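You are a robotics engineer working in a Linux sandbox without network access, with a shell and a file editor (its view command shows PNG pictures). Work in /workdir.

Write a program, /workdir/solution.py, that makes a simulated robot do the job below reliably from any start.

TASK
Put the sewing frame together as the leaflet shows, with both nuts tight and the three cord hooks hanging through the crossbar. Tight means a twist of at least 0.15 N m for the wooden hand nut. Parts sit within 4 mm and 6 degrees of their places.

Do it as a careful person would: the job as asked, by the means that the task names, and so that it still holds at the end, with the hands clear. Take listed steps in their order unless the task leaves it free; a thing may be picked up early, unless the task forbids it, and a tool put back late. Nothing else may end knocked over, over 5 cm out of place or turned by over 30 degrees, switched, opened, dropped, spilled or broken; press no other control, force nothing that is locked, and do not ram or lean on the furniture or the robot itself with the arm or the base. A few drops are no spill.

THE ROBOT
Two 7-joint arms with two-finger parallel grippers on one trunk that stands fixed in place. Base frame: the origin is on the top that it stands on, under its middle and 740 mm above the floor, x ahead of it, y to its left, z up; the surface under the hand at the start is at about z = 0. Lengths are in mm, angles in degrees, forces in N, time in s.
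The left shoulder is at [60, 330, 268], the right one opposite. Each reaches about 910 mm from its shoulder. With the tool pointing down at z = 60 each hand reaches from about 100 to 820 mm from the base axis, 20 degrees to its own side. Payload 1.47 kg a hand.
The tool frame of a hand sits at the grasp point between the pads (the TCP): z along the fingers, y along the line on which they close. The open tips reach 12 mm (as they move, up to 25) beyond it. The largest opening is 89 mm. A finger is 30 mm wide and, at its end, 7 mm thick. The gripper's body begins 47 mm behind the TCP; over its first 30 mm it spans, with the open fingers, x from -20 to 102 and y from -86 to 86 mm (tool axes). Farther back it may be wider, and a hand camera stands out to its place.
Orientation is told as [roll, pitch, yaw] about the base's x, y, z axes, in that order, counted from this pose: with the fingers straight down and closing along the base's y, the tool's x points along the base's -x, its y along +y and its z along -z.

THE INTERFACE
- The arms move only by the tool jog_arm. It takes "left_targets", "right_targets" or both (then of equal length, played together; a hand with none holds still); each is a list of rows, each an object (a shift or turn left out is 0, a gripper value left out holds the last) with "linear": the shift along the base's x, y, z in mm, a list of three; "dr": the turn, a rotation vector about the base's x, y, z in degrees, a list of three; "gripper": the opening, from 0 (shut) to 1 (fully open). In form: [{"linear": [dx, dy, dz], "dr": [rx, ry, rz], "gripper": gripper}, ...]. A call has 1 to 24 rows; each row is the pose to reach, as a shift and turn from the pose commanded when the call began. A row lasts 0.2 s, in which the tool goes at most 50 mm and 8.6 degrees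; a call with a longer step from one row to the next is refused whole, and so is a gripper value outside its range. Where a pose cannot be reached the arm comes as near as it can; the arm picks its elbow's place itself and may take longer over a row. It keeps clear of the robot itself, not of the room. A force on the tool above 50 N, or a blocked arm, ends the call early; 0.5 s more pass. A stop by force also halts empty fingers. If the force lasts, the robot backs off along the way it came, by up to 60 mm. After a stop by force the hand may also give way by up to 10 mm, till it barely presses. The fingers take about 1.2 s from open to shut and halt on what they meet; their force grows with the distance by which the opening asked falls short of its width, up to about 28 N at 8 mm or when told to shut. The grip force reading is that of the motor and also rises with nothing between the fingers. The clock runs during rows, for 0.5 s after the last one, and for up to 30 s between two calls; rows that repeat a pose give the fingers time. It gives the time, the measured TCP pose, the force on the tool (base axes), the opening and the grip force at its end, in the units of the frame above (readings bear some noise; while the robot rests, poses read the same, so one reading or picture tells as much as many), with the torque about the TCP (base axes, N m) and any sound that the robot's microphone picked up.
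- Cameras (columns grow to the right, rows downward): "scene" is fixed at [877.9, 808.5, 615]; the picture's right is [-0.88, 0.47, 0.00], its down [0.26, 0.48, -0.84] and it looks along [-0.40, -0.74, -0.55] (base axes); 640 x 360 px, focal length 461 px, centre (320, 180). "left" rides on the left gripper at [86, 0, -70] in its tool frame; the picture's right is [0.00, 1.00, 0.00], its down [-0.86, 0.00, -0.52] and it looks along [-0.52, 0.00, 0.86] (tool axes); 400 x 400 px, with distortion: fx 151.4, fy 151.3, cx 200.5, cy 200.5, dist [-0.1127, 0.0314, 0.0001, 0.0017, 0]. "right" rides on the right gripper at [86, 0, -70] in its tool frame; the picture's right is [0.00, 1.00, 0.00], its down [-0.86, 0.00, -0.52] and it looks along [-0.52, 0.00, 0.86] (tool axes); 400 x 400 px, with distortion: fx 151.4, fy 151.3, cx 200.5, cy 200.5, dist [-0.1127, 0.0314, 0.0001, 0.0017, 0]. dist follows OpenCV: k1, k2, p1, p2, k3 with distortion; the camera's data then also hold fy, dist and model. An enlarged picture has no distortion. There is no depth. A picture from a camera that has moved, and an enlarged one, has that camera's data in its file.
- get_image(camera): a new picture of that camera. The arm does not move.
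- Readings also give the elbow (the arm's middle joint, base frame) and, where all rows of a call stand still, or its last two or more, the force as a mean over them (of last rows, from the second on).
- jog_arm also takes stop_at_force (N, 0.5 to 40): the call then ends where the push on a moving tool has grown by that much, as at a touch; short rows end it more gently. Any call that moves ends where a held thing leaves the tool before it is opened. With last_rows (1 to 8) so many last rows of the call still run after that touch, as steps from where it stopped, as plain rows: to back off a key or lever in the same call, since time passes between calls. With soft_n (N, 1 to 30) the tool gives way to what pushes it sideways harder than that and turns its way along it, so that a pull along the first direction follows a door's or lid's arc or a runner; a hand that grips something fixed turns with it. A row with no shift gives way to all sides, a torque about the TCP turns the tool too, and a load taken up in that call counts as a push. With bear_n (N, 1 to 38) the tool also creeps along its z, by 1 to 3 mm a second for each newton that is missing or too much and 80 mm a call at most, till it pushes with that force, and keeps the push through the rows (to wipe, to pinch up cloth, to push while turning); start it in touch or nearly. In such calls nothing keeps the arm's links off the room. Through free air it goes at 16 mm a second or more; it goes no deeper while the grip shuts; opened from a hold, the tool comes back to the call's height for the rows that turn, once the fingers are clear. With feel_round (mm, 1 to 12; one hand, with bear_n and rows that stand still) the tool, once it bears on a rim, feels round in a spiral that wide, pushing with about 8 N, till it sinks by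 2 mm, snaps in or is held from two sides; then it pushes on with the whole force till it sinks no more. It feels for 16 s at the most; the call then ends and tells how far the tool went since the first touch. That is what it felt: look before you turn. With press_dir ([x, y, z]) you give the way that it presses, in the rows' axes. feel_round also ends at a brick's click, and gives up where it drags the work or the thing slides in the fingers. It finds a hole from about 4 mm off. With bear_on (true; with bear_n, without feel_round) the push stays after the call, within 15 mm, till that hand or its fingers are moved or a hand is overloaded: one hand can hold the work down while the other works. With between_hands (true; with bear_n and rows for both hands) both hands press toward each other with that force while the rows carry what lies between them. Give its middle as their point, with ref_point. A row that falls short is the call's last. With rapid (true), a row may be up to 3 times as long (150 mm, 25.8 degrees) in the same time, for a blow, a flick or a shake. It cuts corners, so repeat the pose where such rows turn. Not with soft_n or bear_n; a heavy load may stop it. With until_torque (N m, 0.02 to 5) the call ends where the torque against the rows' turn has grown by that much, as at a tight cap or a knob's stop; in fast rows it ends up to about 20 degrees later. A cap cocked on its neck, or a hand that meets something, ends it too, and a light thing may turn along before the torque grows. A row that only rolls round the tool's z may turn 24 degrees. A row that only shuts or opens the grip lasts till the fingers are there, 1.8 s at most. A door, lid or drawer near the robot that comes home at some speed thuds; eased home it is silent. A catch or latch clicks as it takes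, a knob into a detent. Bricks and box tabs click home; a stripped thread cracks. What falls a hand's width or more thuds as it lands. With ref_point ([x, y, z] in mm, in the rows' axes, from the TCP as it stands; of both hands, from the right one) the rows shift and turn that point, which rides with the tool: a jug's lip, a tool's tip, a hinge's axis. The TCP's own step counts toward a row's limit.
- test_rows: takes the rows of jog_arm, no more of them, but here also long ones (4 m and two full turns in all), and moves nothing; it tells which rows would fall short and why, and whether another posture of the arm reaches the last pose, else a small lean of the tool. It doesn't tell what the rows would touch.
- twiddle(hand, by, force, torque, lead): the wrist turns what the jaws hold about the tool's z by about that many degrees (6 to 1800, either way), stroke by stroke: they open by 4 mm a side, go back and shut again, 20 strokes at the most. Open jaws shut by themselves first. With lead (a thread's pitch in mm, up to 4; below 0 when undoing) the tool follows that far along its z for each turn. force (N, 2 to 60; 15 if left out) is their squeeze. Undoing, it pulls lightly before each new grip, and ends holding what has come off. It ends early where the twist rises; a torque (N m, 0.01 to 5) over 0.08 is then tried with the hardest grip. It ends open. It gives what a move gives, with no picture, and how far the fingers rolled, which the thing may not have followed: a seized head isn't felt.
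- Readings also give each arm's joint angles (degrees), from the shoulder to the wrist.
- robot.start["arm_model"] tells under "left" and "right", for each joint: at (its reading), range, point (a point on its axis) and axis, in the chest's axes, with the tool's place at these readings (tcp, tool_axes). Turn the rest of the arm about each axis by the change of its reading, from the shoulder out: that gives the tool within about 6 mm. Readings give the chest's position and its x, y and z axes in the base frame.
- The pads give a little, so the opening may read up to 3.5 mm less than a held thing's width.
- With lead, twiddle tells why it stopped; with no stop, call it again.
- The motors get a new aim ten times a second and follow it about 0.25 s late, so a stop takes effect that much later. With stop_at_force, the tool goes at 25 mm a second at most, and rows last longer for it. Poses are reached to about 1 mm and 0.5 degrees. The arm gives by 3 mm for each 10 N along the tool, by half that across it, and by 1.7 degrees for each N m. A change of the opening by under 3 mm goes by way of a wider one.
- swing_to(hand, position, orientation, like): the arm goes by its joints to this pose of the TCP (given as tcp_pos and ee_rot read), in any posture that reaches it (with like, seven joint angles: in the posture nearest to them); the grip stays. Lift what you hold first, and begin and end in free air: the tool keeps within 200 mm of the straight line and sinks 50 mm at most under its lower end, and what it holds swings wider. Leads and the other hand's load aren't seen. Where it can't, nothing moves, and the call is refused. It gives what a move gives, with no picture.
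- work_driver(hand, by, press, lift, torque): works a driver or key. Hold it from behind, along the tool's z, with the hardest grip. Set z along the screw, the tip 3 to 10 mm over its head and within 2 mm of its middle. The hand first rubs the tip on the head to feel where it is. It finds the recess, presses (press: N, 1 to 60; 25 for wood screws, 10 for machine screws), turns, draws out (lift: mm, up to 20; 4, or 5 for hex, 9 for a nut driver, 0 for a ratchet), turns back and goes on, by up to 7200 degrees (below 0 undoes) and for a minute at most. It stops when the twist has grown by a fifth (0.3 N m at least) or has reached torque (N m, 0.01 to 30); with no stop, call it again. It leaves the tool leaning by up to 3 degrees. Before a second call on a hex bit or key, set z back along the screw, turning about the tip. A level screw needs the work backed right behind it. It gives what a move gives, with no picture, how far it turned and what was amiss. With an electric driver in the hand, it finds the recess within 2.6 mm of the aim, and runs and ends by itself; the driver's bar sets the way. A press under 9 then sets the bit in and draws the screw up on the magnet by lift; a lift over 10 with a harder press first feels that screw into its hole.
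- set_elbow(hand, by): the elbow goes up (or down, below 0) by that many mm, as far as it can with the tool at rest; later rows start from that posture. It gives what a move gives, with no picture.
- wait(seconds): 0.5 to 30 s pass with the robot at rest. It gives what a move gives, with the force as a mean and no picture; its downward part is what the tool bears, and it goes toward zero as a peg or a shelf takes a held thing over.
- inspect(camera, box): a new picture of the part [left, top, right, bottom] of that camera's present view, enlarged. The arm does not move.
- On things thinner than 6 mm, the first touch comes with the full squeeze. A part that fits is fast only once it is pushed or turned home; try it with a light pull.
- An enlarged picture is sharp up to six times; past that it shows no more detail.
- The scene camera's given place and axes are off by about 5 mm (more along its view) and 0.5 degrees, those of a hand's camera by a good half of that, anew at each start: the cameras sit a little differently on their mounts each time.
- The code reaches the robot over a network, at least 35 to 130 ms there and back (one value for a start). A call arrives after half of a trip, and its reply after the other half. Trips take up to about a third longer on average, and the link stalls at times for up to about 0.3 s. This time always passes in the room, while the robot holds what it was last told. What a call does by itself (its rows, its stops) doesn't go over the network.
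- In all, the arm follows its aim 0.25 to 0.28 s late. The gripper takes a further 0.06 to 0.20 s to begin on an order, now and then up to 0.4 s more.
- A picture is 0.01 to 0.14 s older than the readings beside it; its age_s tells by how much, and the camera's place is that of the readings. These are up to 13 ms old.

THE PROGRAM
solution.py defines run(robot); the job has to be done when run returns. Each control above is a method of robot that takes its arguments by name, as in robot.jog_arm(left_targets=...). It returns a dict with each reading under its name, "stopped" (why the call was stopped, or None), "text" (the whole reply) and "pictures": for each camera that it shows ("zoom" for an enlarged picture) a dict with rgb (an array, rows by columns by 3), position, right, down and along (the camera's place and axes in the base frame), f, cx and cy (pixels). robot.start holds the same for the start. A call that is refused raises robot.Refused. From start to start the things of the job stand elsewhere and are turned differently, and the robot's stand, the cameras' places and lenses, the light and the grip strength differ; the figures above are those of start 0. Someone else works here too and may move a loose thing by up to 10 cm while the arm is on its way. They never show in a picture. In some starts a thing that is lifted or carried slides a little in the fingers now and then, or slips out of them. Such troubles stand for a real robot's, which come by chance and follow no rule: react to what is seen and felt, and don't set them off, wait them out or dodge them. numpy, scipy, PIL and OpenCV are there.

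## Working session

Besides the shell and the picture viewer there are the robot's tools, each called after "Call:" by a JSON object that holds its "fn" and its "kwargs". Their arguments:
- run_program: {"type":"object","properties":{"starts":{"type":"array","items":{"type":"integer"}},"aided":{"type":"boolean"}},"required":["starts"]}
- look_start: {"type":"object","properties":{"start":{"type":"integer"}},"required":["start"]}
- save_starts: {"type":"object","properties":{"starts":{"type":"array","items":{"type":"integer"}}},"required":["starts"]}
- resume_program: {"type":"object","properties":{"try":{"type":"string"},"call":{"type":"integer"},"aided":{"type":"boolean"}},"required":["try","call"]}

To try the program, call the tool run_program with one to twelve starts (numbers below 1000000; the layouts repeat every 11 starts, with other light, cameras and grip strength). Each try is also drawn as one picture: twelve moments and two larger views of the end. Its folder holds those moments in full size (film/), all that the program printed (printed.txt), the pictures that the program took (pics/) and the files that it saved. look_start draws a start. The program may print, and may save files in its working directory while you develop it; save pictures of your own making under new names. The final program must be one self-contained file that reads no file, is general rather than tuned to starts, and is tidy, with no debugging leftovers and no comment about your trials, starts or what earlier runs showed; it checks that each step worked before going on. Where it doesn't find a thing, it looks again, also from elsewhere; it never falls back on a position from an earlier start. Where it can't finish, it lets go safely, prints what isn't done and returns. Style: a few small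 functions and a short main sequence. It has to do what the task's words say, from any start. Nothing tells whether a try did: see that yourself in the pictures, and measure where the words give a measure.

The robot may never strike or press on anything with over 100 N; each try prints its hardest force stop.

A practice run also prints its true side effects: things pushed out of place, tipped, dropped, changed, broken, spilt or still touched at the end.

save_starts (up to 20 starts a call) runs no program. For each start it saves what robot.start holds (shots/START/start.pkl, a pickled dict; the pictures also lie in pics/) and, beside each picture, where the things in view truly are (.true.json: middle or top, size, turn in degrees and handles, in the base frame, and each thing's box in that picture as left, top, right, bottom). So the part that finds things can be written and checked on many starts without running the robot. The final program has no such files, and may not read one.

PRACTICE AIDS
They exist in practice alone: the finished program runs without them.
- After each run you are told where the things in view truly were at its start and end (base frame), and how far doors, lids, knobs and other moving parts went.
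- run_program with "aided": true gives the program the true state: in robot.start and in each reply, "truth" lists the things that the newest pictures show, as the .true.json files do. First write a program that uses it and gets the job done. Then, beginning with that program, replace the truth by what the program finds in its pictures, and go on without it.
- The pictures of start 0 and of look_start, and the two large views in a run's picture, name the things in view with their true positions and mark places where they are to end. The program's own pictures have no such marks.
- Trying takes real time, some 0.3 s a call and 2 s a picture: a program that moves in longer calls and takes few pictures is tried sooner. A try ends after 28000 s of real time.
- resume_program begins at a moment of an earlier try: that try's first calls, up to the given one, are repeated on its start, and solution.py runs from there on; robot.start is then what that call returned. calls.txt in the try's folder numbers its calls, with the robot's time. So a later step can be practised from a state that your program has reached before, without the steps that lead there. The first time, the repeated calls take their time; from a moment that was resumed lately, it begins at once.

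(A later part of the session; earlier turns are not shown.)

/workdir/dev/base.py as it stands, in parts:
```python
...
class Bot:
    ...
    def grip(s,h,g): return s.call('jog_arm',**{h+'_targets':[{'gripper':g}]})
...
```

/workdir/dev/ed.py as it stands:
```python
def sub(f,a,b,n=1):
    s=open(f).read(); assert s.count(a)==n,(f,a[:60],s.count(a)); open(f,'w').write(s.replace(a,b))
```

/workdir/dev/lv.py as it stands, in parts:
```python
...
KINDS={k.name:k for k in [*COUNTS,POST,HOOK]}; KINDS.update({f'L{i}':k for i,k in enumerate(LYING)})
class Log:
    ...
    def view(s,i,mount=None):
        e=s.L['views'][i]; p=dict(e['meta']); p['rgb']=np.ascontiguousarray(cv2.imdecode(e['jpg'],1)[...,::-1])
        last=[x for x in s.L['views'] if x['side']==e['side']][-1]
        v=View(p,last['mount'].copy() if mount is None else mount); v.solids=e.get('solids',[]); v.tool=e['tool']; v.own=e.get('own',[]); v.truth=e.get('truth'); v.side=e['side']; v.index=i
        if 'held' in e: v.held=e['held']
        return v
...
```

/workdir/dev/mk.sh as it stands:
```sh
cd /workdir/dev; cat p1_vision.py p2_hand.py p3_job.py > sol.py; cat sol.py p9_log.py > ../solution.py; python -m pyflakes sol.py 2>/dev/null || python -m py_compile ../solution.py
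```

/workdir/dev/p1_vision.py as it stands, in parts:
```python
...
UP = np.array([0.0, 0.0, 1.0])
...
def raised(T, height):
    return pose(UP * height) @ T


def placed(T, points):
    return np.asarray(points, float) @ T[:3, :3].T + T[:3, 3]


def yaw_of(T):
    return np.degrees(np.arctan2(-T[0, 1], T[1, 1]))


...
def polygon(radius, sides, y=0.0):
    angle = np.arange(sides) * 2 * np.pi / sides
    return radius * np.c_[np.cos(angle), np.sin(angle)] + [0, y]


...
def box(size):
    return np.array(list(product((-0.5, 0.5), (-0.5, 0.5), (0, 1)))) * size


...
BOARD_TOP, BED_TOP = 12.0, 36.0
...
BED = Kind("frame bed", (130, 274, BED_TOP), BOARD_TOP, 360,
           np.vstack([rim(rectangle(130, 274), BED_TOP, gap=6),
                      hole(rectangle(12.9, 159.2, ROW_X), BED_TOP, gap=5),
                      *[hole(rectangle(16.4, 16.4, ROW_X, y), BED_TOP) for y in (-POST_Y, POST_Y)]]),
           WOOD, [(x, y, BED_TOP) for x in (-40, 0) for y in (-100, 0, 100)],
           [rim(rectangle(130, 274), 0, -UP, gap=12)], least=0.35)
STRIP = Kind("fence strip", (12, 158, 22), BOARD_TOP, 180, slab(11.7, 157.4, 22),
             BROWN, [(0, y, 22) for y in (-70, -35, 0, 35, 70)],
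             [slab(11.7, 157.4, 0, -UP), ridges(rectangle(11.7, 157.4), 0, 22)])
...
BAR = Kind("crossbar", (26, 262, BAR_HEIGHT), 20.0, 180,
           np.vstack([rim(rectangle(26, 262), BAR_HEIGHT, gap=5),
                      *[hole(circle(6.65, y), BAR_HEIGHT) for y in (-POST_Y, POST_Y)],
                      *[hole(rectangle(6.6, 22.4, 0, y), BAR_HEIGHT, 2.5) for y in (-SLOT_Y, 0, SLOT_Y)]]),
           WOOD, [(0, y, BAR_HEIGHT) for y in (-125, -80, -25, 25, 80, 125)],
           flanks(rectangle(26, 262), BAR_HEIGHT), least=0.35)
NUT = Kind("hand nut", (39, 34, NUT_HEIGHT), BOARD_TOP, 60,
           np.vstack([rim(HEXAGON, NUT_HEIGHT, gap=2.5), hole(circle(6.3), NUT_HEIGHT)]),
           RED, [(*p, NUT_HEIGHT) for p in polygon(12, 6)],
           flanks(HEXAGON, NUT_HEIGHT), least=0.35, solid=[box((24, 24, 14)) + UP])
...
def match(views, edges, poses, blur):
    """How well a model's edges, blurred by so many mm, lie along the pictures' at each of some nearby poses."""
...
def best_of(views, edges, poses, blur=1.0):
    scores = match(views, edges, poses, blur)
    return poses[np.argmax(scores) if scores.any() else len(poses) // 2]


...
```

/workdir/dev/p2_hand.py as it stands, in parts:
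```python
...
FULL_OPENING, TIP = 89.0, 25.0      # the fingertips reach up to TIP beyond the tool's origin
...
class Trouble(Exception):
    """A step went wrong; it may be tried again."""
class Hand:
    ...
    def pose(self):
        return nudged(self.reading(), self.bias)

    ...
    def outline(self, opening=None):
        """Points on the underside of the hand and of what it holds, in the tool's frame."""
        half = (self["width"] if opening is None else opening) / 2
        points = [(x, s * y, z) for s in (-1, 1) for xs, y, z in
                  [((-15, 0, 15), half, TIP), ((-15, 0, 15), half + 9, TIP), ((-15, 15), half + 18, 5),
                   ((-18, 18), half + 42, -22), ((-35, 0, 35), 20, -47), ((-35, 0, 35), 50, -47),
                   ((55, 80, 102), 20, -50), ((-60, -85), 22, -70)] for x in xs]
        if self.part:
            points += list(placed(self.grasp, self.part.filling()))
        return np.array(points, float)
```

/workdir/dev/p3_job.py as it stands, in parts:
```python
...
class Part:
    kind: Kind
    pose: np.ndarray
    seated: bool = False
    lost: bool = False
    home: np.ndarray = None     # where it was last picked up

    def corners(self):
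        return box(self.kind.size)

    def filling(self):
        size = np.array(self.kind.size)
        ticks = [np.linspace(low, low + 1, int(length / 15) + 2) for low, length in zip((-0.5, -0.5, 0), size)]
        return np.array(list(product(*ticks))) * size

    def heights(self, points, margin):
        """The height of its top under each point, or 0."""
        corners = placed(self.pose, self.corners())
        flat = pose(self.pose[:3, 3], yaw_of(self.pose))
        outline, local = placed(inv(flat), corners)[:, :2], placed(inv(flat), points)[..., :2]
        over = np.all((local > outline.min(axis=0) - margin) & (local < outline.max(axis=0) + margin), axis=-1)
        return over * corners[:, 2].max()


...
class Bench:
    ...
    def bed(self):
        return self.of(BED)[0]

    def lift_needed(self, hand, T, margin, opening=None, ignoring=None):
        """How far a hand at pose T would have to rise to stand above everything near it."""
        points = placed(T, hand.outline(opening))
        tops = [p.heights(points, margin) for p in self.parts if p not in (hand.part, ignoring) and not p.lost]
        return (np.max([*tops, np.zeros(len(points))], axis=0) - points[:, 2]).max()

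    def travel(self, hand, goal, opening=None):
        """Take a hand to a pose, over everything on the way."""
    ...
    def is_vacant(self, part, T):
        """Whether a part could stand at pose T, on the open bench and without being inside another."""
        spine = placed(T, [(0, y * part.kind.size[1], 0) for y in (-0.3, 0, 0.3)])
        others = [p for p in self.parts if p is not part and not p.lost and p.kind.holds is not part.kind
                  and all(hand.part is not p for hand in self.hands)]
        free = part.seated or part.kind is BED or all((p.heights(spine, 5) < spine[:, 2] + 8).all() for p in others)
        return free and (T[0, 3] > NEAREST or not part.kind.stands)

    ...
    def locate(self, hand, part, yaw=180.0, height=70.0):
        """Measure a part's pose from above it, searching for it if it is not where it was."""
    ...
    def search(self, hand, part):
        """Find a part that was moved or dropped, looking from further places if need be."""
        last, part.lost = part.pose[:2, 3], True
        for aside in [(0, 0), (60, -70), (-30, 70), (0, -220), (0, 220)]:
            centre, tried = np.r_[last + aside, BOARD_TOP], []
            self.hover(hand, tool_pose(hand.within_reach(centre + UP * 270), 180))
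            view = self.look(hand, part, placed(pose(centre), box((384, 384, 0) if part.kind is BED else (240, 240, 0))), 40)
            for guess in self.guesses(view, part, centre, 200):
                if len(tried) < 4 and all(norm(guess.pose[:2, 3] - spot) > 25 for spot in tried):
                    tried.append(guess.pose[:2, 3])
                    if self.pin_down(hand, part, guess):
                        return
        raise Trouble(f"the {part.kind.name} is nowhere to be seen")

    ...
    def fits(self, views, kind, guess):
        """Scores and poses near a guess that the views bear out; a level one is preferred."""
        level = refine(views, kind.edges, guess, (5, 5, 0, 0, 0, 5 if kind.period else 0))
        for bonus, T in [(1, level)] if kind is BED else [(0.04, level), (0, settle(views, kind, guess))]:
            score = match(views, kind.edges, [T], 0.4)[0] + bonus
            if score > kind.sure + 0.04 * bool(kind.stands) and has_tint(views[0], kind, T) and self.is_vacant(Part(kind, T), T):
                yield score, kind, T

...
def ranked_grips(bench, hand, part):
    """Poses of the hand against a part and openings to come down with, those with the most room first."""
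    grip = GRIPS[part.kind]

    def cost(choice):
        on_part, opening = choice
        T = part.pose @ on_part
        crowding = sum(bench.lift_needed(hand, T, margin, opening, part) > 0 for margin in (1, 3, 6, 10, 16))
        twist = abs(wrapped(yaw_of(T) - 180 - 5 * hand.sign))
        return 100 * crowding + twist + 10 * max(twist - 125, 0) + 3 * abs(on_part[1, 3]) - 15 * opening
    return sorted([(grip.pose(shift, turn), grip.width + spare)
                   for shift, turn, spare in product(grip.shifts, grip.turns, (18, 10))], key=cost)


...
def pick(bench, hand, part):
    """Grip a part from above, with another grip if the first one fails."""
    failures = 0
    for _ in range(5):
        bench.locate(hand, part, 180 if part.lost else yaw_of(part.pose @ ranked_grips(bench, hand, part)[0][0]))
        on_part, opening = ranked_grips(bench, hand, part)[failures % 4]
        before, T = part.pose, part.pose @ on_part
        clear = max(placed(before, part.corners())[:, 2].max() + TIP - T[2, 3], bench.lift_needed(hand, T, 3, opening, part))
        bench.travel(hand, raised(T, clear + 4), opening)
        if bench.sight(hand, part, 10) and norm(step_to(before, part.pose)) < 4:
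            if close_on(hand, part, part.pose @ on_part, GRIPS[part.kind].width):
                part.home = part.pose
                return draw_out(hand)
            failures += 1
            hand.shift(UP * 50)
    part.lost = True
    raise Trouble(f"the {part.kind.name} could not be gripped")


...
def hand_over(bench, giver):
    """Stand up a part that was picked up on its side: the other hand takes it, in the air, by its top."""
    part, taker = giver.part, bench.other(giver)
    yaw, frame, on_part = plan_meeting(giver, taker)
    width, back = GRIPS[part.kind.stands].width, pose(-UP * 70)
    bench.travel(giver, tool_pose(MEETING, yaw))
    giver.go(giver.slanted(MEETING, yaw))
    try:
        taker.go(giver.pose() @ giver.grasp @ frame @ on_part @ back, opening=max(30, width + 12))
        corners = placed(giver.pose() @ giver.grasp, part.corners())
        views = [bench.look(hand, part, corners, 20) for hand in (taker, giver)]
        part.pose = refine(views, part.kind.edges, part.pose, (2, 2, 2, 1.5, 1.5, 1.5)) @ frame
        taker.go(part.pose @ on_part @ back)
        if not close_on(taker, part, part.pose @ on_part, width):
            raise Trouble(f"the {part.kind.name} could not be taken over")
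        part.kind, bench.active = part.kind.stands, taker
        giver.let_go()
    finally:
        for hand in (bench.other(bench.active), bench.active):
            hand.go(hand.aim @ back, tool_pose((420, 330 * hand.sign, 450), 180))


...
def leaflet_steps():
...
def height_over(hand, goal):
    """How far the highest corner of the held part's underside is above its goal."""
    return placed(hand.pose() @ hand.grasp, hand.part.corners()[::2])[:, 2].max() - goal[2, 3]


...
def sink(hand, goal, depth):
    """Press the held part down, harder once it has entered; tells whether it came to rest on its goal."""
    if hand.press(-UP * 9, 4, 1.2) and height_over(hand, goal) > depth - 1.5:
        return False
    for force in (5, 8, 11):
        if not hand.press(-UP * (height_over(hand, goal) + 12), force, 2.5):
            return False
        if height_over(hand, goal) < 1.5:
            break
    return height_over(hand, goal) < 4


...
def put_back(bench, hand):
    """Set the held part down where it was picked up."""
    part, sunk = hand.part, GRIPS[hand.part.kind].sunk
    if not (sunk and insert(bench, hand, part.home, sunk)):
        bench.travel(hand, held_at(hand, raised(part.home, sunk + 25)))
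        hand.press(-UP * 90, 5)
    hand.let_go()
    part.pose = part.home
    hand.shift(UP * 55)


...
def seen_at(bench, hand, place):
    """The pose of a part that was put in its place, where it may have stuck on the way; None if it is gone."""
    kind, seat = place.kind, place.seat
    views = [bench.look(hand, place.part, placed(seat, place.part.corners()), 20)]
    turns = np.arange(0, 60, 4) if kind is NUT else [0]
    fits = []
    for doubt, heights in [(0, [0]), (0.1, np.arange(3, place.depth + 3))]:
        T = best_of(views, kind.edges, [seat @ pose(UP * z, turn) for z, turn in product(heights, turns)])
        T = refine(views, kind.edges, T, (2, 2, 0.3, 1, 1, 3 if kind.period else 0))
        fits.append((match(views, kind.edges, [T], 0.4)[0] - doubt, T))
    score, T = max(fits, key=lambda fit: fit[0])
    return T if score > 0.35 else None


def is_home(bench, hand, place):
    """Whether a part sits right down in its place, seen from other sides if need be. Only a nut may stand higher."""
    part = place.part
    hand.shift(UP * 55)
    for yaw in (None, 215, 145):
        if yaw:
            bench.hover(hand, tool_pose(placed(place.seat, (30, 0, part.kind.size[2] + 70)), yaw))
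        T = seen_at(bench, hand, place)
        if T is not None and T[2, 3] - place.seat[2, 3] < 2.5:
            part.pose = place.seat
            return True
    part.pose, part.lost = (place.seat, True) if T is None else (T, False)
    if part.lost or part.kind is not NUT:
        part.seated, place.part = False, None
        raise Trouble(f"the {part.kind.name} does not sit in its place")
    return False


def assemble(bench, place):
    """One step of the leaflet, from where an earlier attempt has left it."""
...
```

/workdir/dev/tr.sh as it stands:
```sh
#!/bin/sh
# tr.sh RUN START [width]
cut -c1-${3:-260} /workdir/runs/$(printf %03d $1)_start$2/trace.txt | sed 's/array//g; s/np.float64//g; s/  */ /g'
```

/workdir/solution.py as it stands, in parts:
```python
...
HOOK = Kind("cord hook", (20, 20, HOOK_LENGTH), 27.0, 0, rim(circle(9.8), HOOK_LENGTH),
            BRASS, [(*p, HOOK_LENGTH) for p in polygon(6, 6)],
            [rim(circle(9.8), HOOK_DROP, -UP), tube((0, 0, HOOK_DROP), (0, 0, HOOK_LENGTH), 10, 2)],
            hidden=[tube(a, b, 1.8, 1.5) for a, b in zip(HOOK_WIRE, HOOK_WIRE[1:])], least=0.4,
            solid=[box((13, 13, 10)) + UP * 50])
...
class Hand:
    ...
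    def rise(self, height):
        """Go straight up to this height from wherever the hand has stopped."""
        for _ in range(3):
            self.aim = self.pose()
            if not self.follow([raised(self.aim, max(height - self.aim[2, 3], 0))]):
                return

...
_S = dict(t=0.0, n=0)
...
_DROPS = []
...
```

```bash
cd /workdir/dev; mkdir -p old22; cp p1_vision.py p2_hand.py p3_job.py p9_log.py old22/; python - <<'E'
from ed import sub
sub('p2_hand.py','''        """Points on the underside of the hand and of what it holds, in the tool's frame."""''','''        """Points on the hand, up to the wrist, and on what it holds, in the tool's frame."""''')
sub('p2_hand.py','''                   ((55, 80, 102), 20, -50), ((-60, -85), 22, -70)] for x in xs]
''','''                   ((55, 80, 102), 20, -50), ((-45, -60), 18, -75), ((-60,), 18, -120), ((0,), 60, -150)] for x in xs]
        points += [(*point, -170) for point in polygon(45, 12)]
''')
sub('p3_job.py','spine[:, 2] + 8).all() for p in others)','spine[:, 2] + 10).all() for p in others)')
sub('p3_job.py','''        last, part.lost = part.pose[:2, 3], True
''','''        last, part.lost = part.pose[:2, 3], True
        area = box((384, 384, 0) if part.kind is BED else (240, 240, 0))
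''')
sub('p3_job.py','''            view = self.look(hand, part, placed(pose(centre), box((384, 384, 0) if part.kind is BED else (240, 240, 0))), 40)
''','''            view = self.look(hand, part, area + centre, 40)
''')
sub('p3_job.py','''            if score > kind.sure + 0.04 * bool(kind.stands) and has_tint''','''            if score > max(kind.sure, 0.4) and has_tint''')
sub('p3_job.py','''    return sorted([(grip.pose(shift, turn), grip.width + spare)
                   for shift, turn, spare in product(grip.shifts, grip.turns, (18, 10))], key=cost)
''','''    choices = [(grip.pose(shift, turn), grip.width + spare)
               for shift, turn, spare in product(grip.shifts, grip.turns, (18, 10))]
    choices = [(P, opening) for P, opening in choices if bench.lift_needed(hand, part.pose @ P, 2, opening, part) < 25]
    if not choices:
        raise Trouble(f"there is no room to grip the {part.kind.name}")
    return sorted(choices, key=cost)
''')
sub('p3_job.py','''    failures = 0
    for _ in range(5):
        bench.locate(hand, part, 180 if part.lost else yaw_of(part.pose @ ranked_grips(bench, hand, part)[0][0]))
        on_part, opening = ranked_grips(bench, hand, part)[failures % 4]
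        before, T = part.pose, part.pose @ on_part
        clear = max(placed(before, part.corners())[:, 2].max() + TIP - T[2, 3], bench.lift_needed(hand, T, 3, opening, part))
        bench.travel(hand, raised(T, clear + 4), opening)
''','''    failures = 0
    for _ in range(5):
        bench.locate(hand, part, 180 if part.lost else yaw_of(part.pose @ ranked_grips(bench, hand, part)[0][0]))
        choices = ranked_grips(bench, hand, part)[:4]
        on_part, opening = choices[failures % len(choices)]
        before, T = part.pose, part.pose @ on_part
        over = placed(before, part.corners())[:, 2].max() + TIP - T[2, 3]
        bench.travel(hand, raised(T, max(over, bench.lift_needed(hand, T, 3, opening, part)) + 4), opening)
''')
sub('p3_job.py','''        part.kind, bench.active = part.kind.stands, taker
''','''        part.kind, part.home, bench.active = part.kind.stands, bench.bed.pose @ pose((-45, 0, BED_TOP)), taker
''')
sub('p3_job.py','''    home: np.ndarray = None     # where it was last picked up''','''    home: np.ndarray = None     # where it may be set down again, once it has been picked up''')
sub('p3_job.py','''    """Set the held part down where it was picked up."""''','''    """Set the held part down again."""''')
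sub('p3_job.py','''    return height_over(hand, goal) < 4
''','''    return height_over(hand, goal) < (2 if hand.part.kind is STRIP else 4)
''')
sub('p3_job.py','''    turns = np.arange(0, 60, 4) if kind is NUT else [0]
    fits = []
    for doubt, heights in [(0, [0]), (0.1, np.arange(3, place.depth + 3))]:
        T = best_of(views, kind.edges, [seat @ pose(UP * z, turn) for z, turn in product(heights, turns)])
''','''    turns = np.arange(0, 60, 4) if kind is NUT else [0]
    slopes = np.degrees([-2, 0, 2]) / kind.size[1] if kind in (STRIP, BAR) else [0]     # with one end right down
    fits = []
    for doubt, heights in [(0, [0]), (0.1, np.arange(3, place.depth + 3))]:
        T = best_of(views, kind.edges, [seat @ pose(UP * z, turn, roll=slope * z)
                                        for z, turn, slope in product(heights, turns, slopes)])
''')
E
sh mk.sh; awk 'length>120{print FILENAME": "FNR": "$0}' p1_vision.py p2_hand.py p3_job.py; cat > t26.py <<'E'
from lv import *
import glob,os
class B:
    def look(s,*a): return s.v
b=B()
def score(L,k,T,vs,shift=None):
    kind=KINDS[k]; b.v=L.view(vs[0]); pl=[p for p in leaflet_steps() if p.kind is kind][0]
    seat=pose(T[:3,3],yaw_of(T)); pl.seat=seat; pl.part=Part(kind,seat)
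    F=seen_at(b,None,pl)
    return None if F is None else (round(F[2,3]-seat[2,3],1), round(match([b.v],kind.edges,[F],.4)[0],2))
for run in (22,21,17):
  for d in sorted(glob.glob(f'/workdir/runs/{run:03d}_start*')):
    s=int(d.split('start')[1]); L=Log(run,s)
    print(run,s,[(k[:3],score(L,k,T,vs)) for t,k,T,vs in L.fits if t=='seat' and k in('fence strip','crossbar')])
E
OMP_NUM_THREADS=1 python t26.py | sed 's/np.float64//g'
```

```text
22 0 [('fen', ((-0.0), (0.73))), ('cro', ((-0.1), (0.73)))]
22 1 [('fen', ((0.0), (0.73))), ('cro', ((-0.1), (0.75)))]
22 2 [('fen', ((0.0), (0.74))), ('cro', ((-0.1), (0.73)))]
22 3 [('fen', ((-0.0), (0.73))), ('cro', ((-0.0), (0.67)))]
22 5 [('fen', ((-0.0), (0.76))), ('cro', ((-0.1), (0.76)))]
22 6 [('fen', ((0.0), (0.76))), ('cro', ((-0.1), (0.69)))]
21 1 [('fen', ((-0.0), (0.79)))]
21 11 [('fen', ((-0.0), (0.8)))]
21 7 [('fen', ((0.0), (0.75)))]
21 9 [('fen', ((-0.0), (0.82)))]
17 0 []
17 1 []
17 10 []
17 11 []
17 2 []
17 3 []
17 4 []
17 5 []
17 6 []
17 7 []
17 8 []
17 9 []
```

```bash
cd /workdir/dev; python - <<'E'
from ed import sub
sub('p3_job.py','''    for yaw in (None, 215, 145):
''','''    for yaw in (180, 215, 145) if part.kind in (STRIP, BAR) else (None, 215, 145):      # a slope shows from the side
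''')
E
cat > p8_i.py <<'E'

_co_ = carry_out
def carry_out(bench, place):
    rng = _S['rng']; _DROPS[:] = []
    if rng.random() < (0.25 if place.kind is HOOK else 0.6):
        _DROPS[:] = [[place.kind.name, int(rng.choice([0, 1, 2, 3, 4, 5, 7, 10, 14])), 'insert']]
    for attempt in range(4):
        hand = bench.active
        try:
            if attempt: hand.rise(hand.aim[2, 3] + 30)
            return assemble(bench, place)
        except Trouble as trouble:
            if 'nowhere' in str(trouble) or 'no room' in str(trouble): break
    raise Trouble('LABFAIL')
E
sh mk.sh; cat p8_i.py >> ../solution.py
```

```text
(no output)
```

Call:
{"fn": "run_program", "kwargs": {"starts": [0,1,2,3,4,5,7,8], "aided": true}}

```text
start 0: the program ran to its end; ended at 795 s after 357 calls; force stops 0; side effects: none; picture: runs/027_start0/film.png
truly, at the start (base frame, mm): upright middle [388.0, -158.0, 121.0], turned 90.0 degrees; upright middle [388.0, -78.0, 121.0], turned 90.0 degrees; collar middle [513.0, -158.0, 18.0], turned 90.0 degrees; collar middle [513.0, -78.0, 18.0], turned 90.0 degrees; crossbar middle [538.0, 127.0, 27.0], turned 90.0 degrees; cord hook middle [353.0, 327.0, 57.0], turned 90.0 degrees; cord hook middle [353.0, 372.0, 57.0], turned 90.0 degrees; cord hook middle [353.0, 417.0, 57.0], turned 90.0 degrees; fence strip middle [538.0, 372.0, 23.0], turned 90.0 degrees; wooden hand nut middle [453.0, 332.0, 20.0], turned 90.0 degrees; wooden hand nut middle [453.0, 412.0, 20.0], turned 90.0 degrees; frame bed middle [398.0, 127.0, 30.0], turned 90.0 degrees; green work board middle [448.0, 127.0, 38.0], turned 90.0 degrees; leaflet middle [180.0, 4.0, 133.0], turned 90.0 degrees
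truly, at the end (base frame, mm): upright middle [433.0, 15.0, 125.0], turned 179.0 degrees; upright middle [433.0, 239.0, 125.0], turned 90.0 degrees; collar middle [433.0, 16.0, 188.0], turned 88.0 degrees; collar middle [433.0, 239.0, 189.0], turned 90.0 degrees; crossbar middle [434.0, 127.0, 201.0], turned 90.0 degrees; cord hook middle [353.0, 327.0, 57.0], turned 90.0 degrees; cord hook middle [353.0, 372.0, 57.0], turned 90.0 degrees; cord hook middle [353.0, 417.0, 57.0], turned 90.0 degrees; fence strip middle [433.0, 127.0, 50.0], turned 90.0 degrees; wooden hand nut middle [433.0, 15.0, 216.0], turned 131.0 degrees; wooden hand nut middle [281.0, 300.0, 14.0], turned -82.0 degrees; frame bed middle [398.0, 127.0, 30.0], turned 90.0 degrees; green work board middle [448.0, 127.0, 38.0], turned 90.0 degrees
Giving up: LABFAIL. Not done: hand nut, cord hook, cord hook, cord hook
end 795.2

start 1: the program ran to its end; ended at 571 s after 344 calls; force stops 0; side effects: none; picture: runs/027_start1/film.png
truly, at the start (base frame, mm): upright middle [388.0, -358.0, 121.0], turned 90.0 degrees; upright middle [388.0, -278.0, 121.0], turned 90.0 degrees; collar middle [513.0, -358.0, 18.0], turned 90.0 degrees; collar middle [513.0, -278.0, 18.0], turned 90.0 degrees; crossbar middle [538.0, -73.0, 27.0], turned 90.0 degrees; cord hook middle [353.0, 127.0, 57.0], turned 90.0 degrees; cord hook middle [353.0, 172.0, 57.0], turned 90.0 degrees; cord hook middle [353.0, 217.0, 57.0], turned 90.0 degrees; fence strip middle [538.0, 172.0, 23.0], turned 90.0 degrees; wooden hand nut middle [453.0, 132.0, 20.0], turned 90.0 degrees; wooden hand nut middle [453.0, 212.0, 20.0], turned 90.0 degrees; frame bed middle [398.0, -73.0, 30.0], turned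 90.0 degrees; green work board middle [448.0, -73.0, 38.0], turned 90.0 degrees; leaflet middle [171.0, 26.0, 133.0], turned 90.0 degrees
truly, at the end (base frame, mm): upright middle [433.0, -186.0, 125.0], turned 90.0 degrees; upright middle [432.0, 38.0, 125.0], turned 90.0 degrees; collar middle [432.0, -186.0, 189.0], turned 90.0 degrees; collar middle [432.0, 38.0, 189.0], turned 90.0 degrees; crossbar middle [511.0, -74.0, 24.0], turned 90.0 degrees; cord hook middle [353.0, 127.0, 57.0], turned 90.0 degrees; cord hook middle [353.0, 172.0, 57.0], turned 90.0 degrees; cord hook middle [353.0, 217.0, 57.0], turned 90.0 degrees; fence strip middle [433.0, -74.0, 50.0], turned 90.0 degrees; wooden hand nut middle [453.0, 132.0, 20.0], turned 90.0 degrees; wooden hand nut middle [453.0, 212.0, 20.0], turned 90.0 degrees; blue paste cloth middle [267.0, 570.0, 27.0]; rag tray middle [163.0, 582.0, 7.0], turned 90.0 degrees; frame bed middle [398.0, -74.0, 30.0], turned 90.0 degrees
Giving up: LABFAIL. Not done: crossbar, hand nut, hand nut, cord hook, cord hook, cord hook
end 571.4

start 2: the program ran to its end; ended at 551 s after 369 calls; force stops 0; side effects: none; picture: runs/027_start2/film.png
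truly, at the start (base frame, mm): upright middle [388.0, -258.0, 121.0], turned 90.0 degrees; upright middle [388.0, -178.0, 121.0], turned 90.0 degrees; collar middle [513.0, -258.0, 18.0], turned 90.0 degrees; collar middle [513.0, -178.0, 18.0], turned 90.0 degrees; crossbar middle [538.0, 27.0, 27.0], turned 90.0 degrees; cord hook middle [353.0, 227.0, 57.0], turned 90.0 degrees; cord hook middle [353.0, 272.0, 57.0], turned 90.0 degrees; cord hook middle [353.0, 317.0, 57.0], turned 90.0 degrees; fence strip middle [538.0, 272.0, 23.0], turned 90.0 degrees; wooden hand nut middle [453.0, 232.0, 20.0], turned 90.0 degrees; wooden hand nut middle [453.0, 312.0, 20.0], turned 90.0 degrees; frame bed middle [398.0, 27.0, 30.0], turned 90.0 degrees; leaflet middle [171.0, 10.0, 133.0], turned 87.0 degrees; green work board middle [448.0, 27.0, 38.0], turned 90.0 degrees
truly, at the end (base frame, mm): upright middle [388.0, -258.0, 121.0], turned 90.0 degrees; upright middle [470.0, -246.0, 34.0], turned 42.0 degrees; collar middle [513.0, -258.0, 18.0], turned 90.0 degrees; collar middle [513.0, -178.0, 18.0], turned 90.0 degrees; crossbar middle [538.0, 27.0, 27.0], turned 90.0 degrees; cord hook middle [353.0, 227.0, 57.0], turned 90.0 degrees; cord hook middle [353.0, 272.0, 57.0], turned 90.0 degrees; cord hook middle [353.0, 317.0, 57.0], turned 90.0 degrees; fence strip middle [415.0, 28.0, 54.0], turned 90.0 degrees; wooden hand nut middle [453.0, 232.0, 20.0], turned 90.0 degrees; wooden hand nut middle [453.0, 312.0, 20.0], turned 90.0 degrees; blue paste cloth middle [267.0, 670.0, 27.0]
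Giving up: LABFAIL. Not done: upright, upright, collar, collar, crossbar, hand nut, hand nut, cord hook, cord hook, cord hook
end 551.1

start 3: the program ran to its end; ended at 494 s after 309 calls; force stops 0; side effects: none; picture: runs/027_start3/film.png
truly, at the start (base frame, mm): upright middle [388.0, -258.0, 121.0], turned 90.0 degrees; upright middle [388.0, -178.0, 121.0], turned 90.0 degrees; collar middle [513.0, -258.0, 18.0], turned 90.0 degrees; collar middle [513.0, -178.0, 18.0], turned 90.0 degrees; crossbar middle [538.0, 27.0, 27.0], turned 90.0 degrees; cord hook middle [353.0, 227.0, 57.0], turned 90.0 degrees; cord hook middle [353.0, 272.0, 57.0], turned 90.0 degrees; cord hook middle [353.0, 317.0, 57.0], turned 90.0 degrees; fence strip middle [538.0, 272.0, 23.0], turned 90.0 degrees; wooden hand nut middle [453.0, 232.0, 20.0], turned 90.0 degrees; wooden hand nut middle [453.0, 312.0, 20.0], turned 90.0 degrees; frame bed middle [398.0, 27.0, 30.0], turned 90.0 degrees; leaflet middle [175.0, 22.0, 133.0], turned 90.0 degrees; green work board middle [448.0, 27.0, 38.0], turned 90.0 degrees
truly, at the end (base frame, mm): upright middle [388.0, -258.0, 121.0], turned 90.0 degrees; upright middle [388.0, -178.0, 121.0], turned 90.0 degrees; collar middle [513.0, -258.0, 18.0], turned 90.0 degrees; collar middle [513.0, -178.0, 18.0], turned 90.0 degrees; crossbar middle [538.0, 27.0, 27.0], turned 90.0 degrees; cord hook middle [353.0, 227.0, 57.0], turned 90.0 degrees; cord hook middle [353.0, 272.0, 57.0], turned 90.0 degrees; cord hook middle [353.0, 317.0, 57.0], turned 90.0 degrees; fence strip middle [580.0, 249.0, 23.0], turned 100.0 degrees; wooden hand nut middle [453.0, 232.0, 20.0], turned 90.0 degrees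; wooden hand nut middle [453.0, 312.0, 20.0], turned 90.0 degrees; blue paste cloth middle [268.0, 670.0, 27.0]
Giving up: LABFAIL. Not done: fence strip, upright, upright, collar, collar, crossbar, hand nut, hand nut, cord hook, cord hook, cord hook
end 493.6

start 4: the program ran to its end; ended at 951 s after 397 calls; force stops 0; side effects: none; picture: runs/027_start4/film.png
truly, at the start (base frame, mm): upright middle [388.0, -258.0, 121.0], turned 90.0 degrees; upright middle [388.0, -178.0, 121.0], turned 90.0 degrees; collar middle [513.0, -258.0, 18.0], turned 90.0 degrees; collar middle [513.0, -178.0, 18.0], turned 90.0 degrees; crossbar middle [538.0, 27.0, 27.0], turned 90.0 degrees; cord hook middle [353.0, 227.0, 57.0], turned 90.0 degrees; cord hook middle [353.0, 272.0, 57.0], turned 90.0 degrees; cord hook middle [353.0, 317.0, 57.0], turned 90.0 degrees; fence strip middle [538.0, 272.0, 23.0], turned 90.0 degrees; wooden hand nut middle [453.0, 232.0, 20.0], turned 90.0 degrees; wooden hand nut middle [453.0, 312.0, 20.0], turned 90.0 degrees; frame bed middle [398.0, 27.0, 30.0], turned 90.0 degrees; leaflet middle [173.0, 7.0, 133.0], turned 91.0 degrees; green work board middle [448.0, 27.0, 38.0], turned 90.0 degrees
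truly, at the end (base frame, mm): upright middle [433.0, -85.0, 125.0], turned 90.0 degrees; upright middle [433.0, 139.0, 125.0], turned 89.0 degrees; collar middle [434.0, -84.0, 188.0], turned 88.0 degrees; collar middle [433.0, 139.0, 188.0], turned 89.0 degrees; crossbar middle [433.0, 26.0, 201.0], turned 90.0 degrees; cord hook middle [434.0, -22.0, 189.0], turned 90.0 degrees; cord hook middle [434.0, 27.0, 189.0], turned 90.0 degrees; cord hook middle [433.0, 78.0, 189.0], turned 94.0 degrees; fence strip middle [478.0, 28.0, 23.0], turned 90.0 degrees; wooden hand nut middle [433.0, -85.0, 216.0], turned 18.0 degrees; wooden hand nut middle [433.0, 139.0, 216.0], turned 75.0 degrees; blue paste cloth middle [267.0, 670.0, 27.0]
end 951.3

start 5: the program ran to its end; ended at 959 s after 520 calls; force stops 0; side effects: none; picture: runs/027_start5/film.png
truly, at the start (base frame, mm): upright middle [388.0, -358.0, 121.0], turned 90.0 degrees; upright middle [388.0, -278.0, 121.0], turned 90.0 degrees; collar middle [513.0, -358.0, 18.0], turned 90.0 degrees; collar middle [513.0, -278.0, 18.0], turned 90.0 degrees; crossbar middle [538.0, -73.0, 27.0], turned 90.0 degrees; cord hook middle [353.0, 127.0, 57.0], turned 90.0 degrees; cord hook middle [353.0, 172.0, 57.0], turned 90.0 degrees; cord hook middle [353.0, 217.0, 57.0], turned 90.0 degrees; fence strip middle [538.0, 172.0, 23.0], turned 90.0 degrees; wooden hand nut middle [453.0, 132.0, 20.0], turned 90.0 degrees; wooden hand nut middle [453.0, 212.0, 20.0], turned 90.0 degrees; leaflet middle [185.0, 45.0, 133.0], turned 90.0 degrees; frame bed middle [398.0, -73.0, 30.0], turned 90.0 degrees; green work board middle [448.0, -73.0, 38.0], turned 90.0 degrees
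truly, at the end (base frame, mm): upright middle [327.0, -331.0, 39.0], turned -50.0 degrees; upright middle [433.0, 39.0, 125.0], turned 90.0 degrees; collar middle [513.0, -358.0, 18.0], turned 90.0 degrees; collar middle [513.0, -278.0, 18.0], turned 90.0 degrees; crossbar middle [538.0, -73.0, 27.0], turned 90.0 degrees; cord hook middle [353.0, 127.0, 57.0], turned 90.0 degrees; cord hook middle [353.0, 172.0, 57.0], turned 90.0 degrees; cord hook middle [353.0, 217.0, 57.0], turned 90.0 degrees; fence strip middle [433.0, -73.0, 50.0], turned 90.0 degrees; wooden hand nut middle [453.0, 132.0, 20.0], turned 90.0 degrees; wooden hand nut middle [453.0, 212.0, 20.0], turned 90.0 degrees; blue paste cloth middle [267.0, 570.0, 27.0]; rag tray middle [163.0, 582.0, 7.0], turned 90.0 degrees; frame bed middle [398.0, -73.0, 30.0], turned 90.0 degrees
Giving up: LABFAIL. Not done: upright, collar, collar, crossbar, hand nut, hand nut, cord hook, cord hook, cord hook
end 959.2

start 7: the program ran to its end; ended at 1252 s after 474 calls; force stops 0; side effects: none; picture: runs/027_start7/film.png
truly, at the start (base frame, mm): upright middle [388.0, -358.0, 121.0], turned 90.0 degrees; upright middle [388.0, -278.0, 121.0], turned 90.0 degrees; collar middle [513.0, -358.0, 18.0], turned 90.0 degrees; collar middle [513.0, -278.0, 18.0], turned 90.0 degrees; crossbar middle [538.0, -73.0, 27.0], turned 90.0 degrees; cord hook middle [353.0, 127.0, 57.0], turned 90.0 degrees; cord hook middle [353.0, 172.0, 57.0], turned 90.0 degrees; cord hook middle [353.0, 217.0, 57.0], turned 90.0 degrees; fence strip middle [538.0, 172.0, 23.0], turned 90.0 degrees; wooden hand nut middle [453.0, 132.0, 20.0], turned 90.0 degrees; wooden hand nut middle [453.0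, 212.0, 20.0], turned 90.0 degrees; leaflet middle [161.0, 40.0, 133.0], turned 89.0 degrees; frame bed middle [398.0, -73.0, 30.0], turned 90.0 degrees; green work board middle [448.0, -73.0, 38.0], turned 90.0 degrees
truly, at the end (base frame, mm): upright middle [432.0, -185.0, 125.0], turned 89.0 degrees; upright middle [433.0, 39.0, 125.0], turned 88.0 degrees; collar middle [433.0, -185.0, 188.0], turned 78.0 degrees; collar middle [432.0, 39.0, 188.0], turned 88.0 degrees; crossbar middle [433.0, -74.0, 201.0], turned 90.0 degrees; cord hook middle [434.0, -123.0, 189.0], turned 90.0 degrees; cord hook middle [322.0, -121.0, 38.0], turned 106.0 degrees; cord hook middle [353.0, 217.0, 57.0], turned 90.0 degrees; fence strip middle [433.0, -73.0, 50.0], turned 90.0 degrees; wooden hand nut middle [432.0, -185.0, 216.0], turned 16.0 degrees; wooden hand nut middle [433.0, 39.0, 216.0], turned 74.0 degrees; blue paste cloth middle [268.0, 570.0, 27.0]; rag tray middle [163.0, 582.0, 7.0], turned 90.0 degrees
Giving up: LABFAIL. Not done: cord hook, cord hook
end 1251.9

start 8: the program ran to its end; ended at 466 s after 252 calls; force stops 0; side effects: none; picture: runs/027_start8/film.png
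truly, at the start (base frame, mm): upright middle [388.0, -358.0, 121.0], turned 90.0 degrees; upright middle [388.0, -278.0, 121.0], turned 90.0 degrees; collar middle [513.0, -358.0, 18.0], turned 90.0 degrees; collar middle [513.0, -278.0, 18.0], turned 90.0 degrees; crossbar middle [538.0, -73.0, 27.0], turned 90.0 degrees; cord hook middle [353.0, 127.0, 57.0], turned 90.0 degrees; cord hook middle [353.0, 172.0, 57.0], turned 90.0 degrees; cord hook middle [353.0, 217.0, 57.0], turned 90.0 degrees; fence strip middle [538.0, 172.0, 23.0], turned 90.0 degrees; wooden hand nut middle [453.0, 132.0, 20.0], turned 90.0 degrees; wooden hand nut middle [453.0, 212.0, 20.0], turned 90.0 degrees; frame bed middle [398.0, -73.0, 30.0], turned 90.0 degrees; green work board middle [448.0, -73.0, 38.0], turned 90.0 degrees; leaflet middle [159.0, -23.0, 133.0], turned 90.0 degrees
truly, at the end (base frame, mm): upright middle [433.0, -185.0, 125.0], turned 90.0 degrees; upright middle [433.0, 39.0, 125.0], turned 90.0 degrees; collar middle [434.0, -184.0, 189.0], turned 90.0 degrees; collar middle [432.0, 39.0, 189.0], turned 88.0 degrees; crossbar middle [538.0, -72.0, 27.0], turned -90.0 degrees; cord hook middle [353.0, 127.0, 57.0], turned 90.0 degrees; cord hook middle [353.0, 172.0, 57.0], turned 90.0 degrees; cord hook middle [353.0, 217.0, 57.0], turned 90.0 degrees; fence strip middle [433.0, -72.0, 50.0], turned 90.0 degrees; wooden hand nut middle [453.0, 132.0, 20.0], turned 90.0 degrees; wooden hand nut middle [453.0, 212.0, 20.0], turned 90.0 degrees; blue paste cloth middle [267.0, 570.0, 27.0]; rag tray middle [163.0, 582.0, 7.0], turned 90.0 degrees
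Giving up: LABFAIL. Not done: crossbar, hand nut, hand nut, cord hook, cord hook, cord hook
end 465.8
```

```bash
cd /workdir/dev; cat > ev.sh <<'E'
#!/bin/sh
# ev.sh RUN START : the events after drops
sh tr.sh $1 $2 400 | grep -E "INJ|held thing left|TROUBLE|PIN True|CLOSE|MEET|MISS|seat|PUTBACK|lowered False|Error|leant|blocked" | sed 's/ *INJECTED.*/ INJ/; s/ c[0-9]* v/ v/; s/TRUE-est/T-e/; s/F \[[^]]*\]//; s/the commanded pose.*//' | awk '/INJ|held thing/{on=1} /lowered False/{f++; next} on{if(f)print "   F x"f; f=0; if($0~/slipped out/)next; print} /seat .* -?0\.[0-9] /{if(on&&!($0~/None/))on=0}' | cut -c1-${3:-150} | head -${4:-40}
E
for s in 2 4 3 8; do echo "--- $s"; sh ev.sh 27 $s 150 26; done
```

```text
--- 2
 128.8 v33 . jog l [] [433.9, 28.3, 100.5]  INJ
 136.5 v34 seat fence strip None [0. 0. 0. 0. 0. 0.] T-e [-17.6 1.4 4. ] yaw 0.0 tilt 90
 139.1 v35 seat fence strip -0.0 [ 1. -1.6 -0. 0. 0.1 -0.8] T-e [-18.6 3.1 4. ] yaw 0.0 tilt 90
 178.0 v41 . jog r [] [432.8, 138.2, 257.6]  INJ
 179.3 v41 TROUBLE the upright does not go into its place
   F x14
 284.4 v45 TROUBLE the upright does not go into its place
   F x14
 375.1 v49 TROUBLE the upright does not go into its place
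   F x14
 460.3 v53 TROUBLE the upright does not go into its place
 460.3 v53 TROUBLE LABFAIL
 460.3 v53 PUTBACK
--- 4
 133.5 v33 . jog l [] [432.9, 27.9, 121.7]  INJ
 141.5 v34 seat fence strip None [0. 0. 0. 0. 0. 0.] T-e [ 44.3 0.4 -27. ] yaw 0.0 tilt 0
 144.1 v35 seat fence strip -0.0 [ 1.9 -1.7 -0. 0. 0. 0.3] T-e [ 42.4 2.1 -27. ] yaw 0.0 tilt 0
 229.2 v48 . jog r [] [456.7, -86.3, 287.2]  INJ
 233.3 v49 seat upright None [0. 0. 0. 0. 0. 0.] T-e [63.5 0.3 -8. ] yaw 0.0 tilt 0
 236.4 v50 seat upright None [0. 0. 0. 0. 0. 0.] T-e [63.5 0.3 -8. ] yaw 0.0 tilt 0
 239.9 v51 seat upright None [0. 0. 0. 0. 0. 0.] T-e [63.5 0.3 -8. ] yaw 0.0 tilt 0
 239.9 v51 TROUBLE the upright does not sit in its place
 270.1 v55 PIN True upright [498.2 -83.7 12. ] rpy[0. 0. 0.] -> [498.1 -83.8 12. ] rpy[0. 0. 0.] T-e [-1.1 -0.2 0. ] yaw 0.0 tilt 0
   F x1
 332.2 v62 seat upright 0.0 [-0.1 0. 0. 0.1 -0. 0. ] T-e [-0.6 -0.7 -0. ] yaw 0.0 tilt 0
 352.8 v67 . jog r [] [432.5, 139.0, 272.9]  INJ
 356.9 v68 seat collar -0.2 [ 0.6 -0.3 -0.2 0.1 0. 0. ] T-e [-0.2 -0.4 0.2] yaw 0.0 tilt 0
 862.9 v95 . jog l [] [433.8, -20.9, 303.0]  INJ
 867.0 v96 seat cord hook -0.0 [ 0.4 1.7 -0. 0.5 -0.3 0. ] T-e [-0.4 -0.4 -1. ] yaw 0.0 tilt 0
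   F x1
 942.0 v105 . jog l [5] [433.3, 75.8, 300.8]  INJ
 946.0 v106 seat cord hook -0.0 [-0.1 0.7 -0. -0.2 -0. -0. ] T-e [-0.4 0.3 -1. ] yaw 4.0 tilt 0
--- 3
 118.8 v30 . jog l [] [461.4, 149.8, 124.2]  stopped in row 11 (left hand): the held thing left the tool; 
 142.4 v34 PIN True fence strip [514.9 246.1 0. ] rpy[0. 0. 3.7] -> [518.4 242. 12. ] rpy[0. 0. 3.7] T-e [-0.4 0. 0. ] yaw 2.0 tilt 0
 154.4 v35 MISS l fence strip 15 [518.4 242. 12. ] 3.7
 175.4 v39 PIN True fence strip [580.6 251.6 12. ] rpy[ 0. 0. 10.6] -> [579.9 249.4 12. ] rpy[0. 0. 9.8] T-e [-0.9 -0.4 0. ] yaw 8.0 tilt 0
   F x14
 295.8 v44 TROUBLE the fence strip does not go into its place
   F x14
 387.2 v47 TROUBLE the fence strip does not go into its place
   F x14
 479.5 v50 TROUBLE the fence strip does not go into its place
 479.5 v50 TROUBLE LABFAIL
 479.5 v50 PUTBACK
--- 8
 117.3 v30 . jog l [] [492.4, 98.6, 122.6]  stopped in row 8 (left hand): the held thing left the tool; 
 139.8 v34 PIN True fence strip [536.9 172.5 12. ] rpy[ 0. 0. -0.3] -> [536.5 172.7 12. ] rpy[ 0. 0. -0.5] T-e [0.5 0.3 0. ] yaw 0.0 tilt 0
   F x4
 207.3 v40 seat fence strip -0.3 [-0.2 0. -0.3 -0. -0. 0. ] T-e [0.7 1.1 0.3] yaw 0.0 tilt 0
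   F x6
 378.1 v59 . jog r [] [432.8, 39.9, 273.2]  INJ
 382.1 v60 seat collar -0.3 [-0.6 -0.3 -0.3 0. -0.1 -0. ] T-e [0.1 1.1 0.3] yaw -2.0 tilt 0
 402.0 v65 . jog r [] [433.4, -185.8, 272.6]  INJ
 405.9 v66 seat collar -0.6 [ 0.8 0.7 -0.6 -0.1 -0.1 0. ] T-e [0.7 1.3 0.6] yaw 0.0 tilt 0
```

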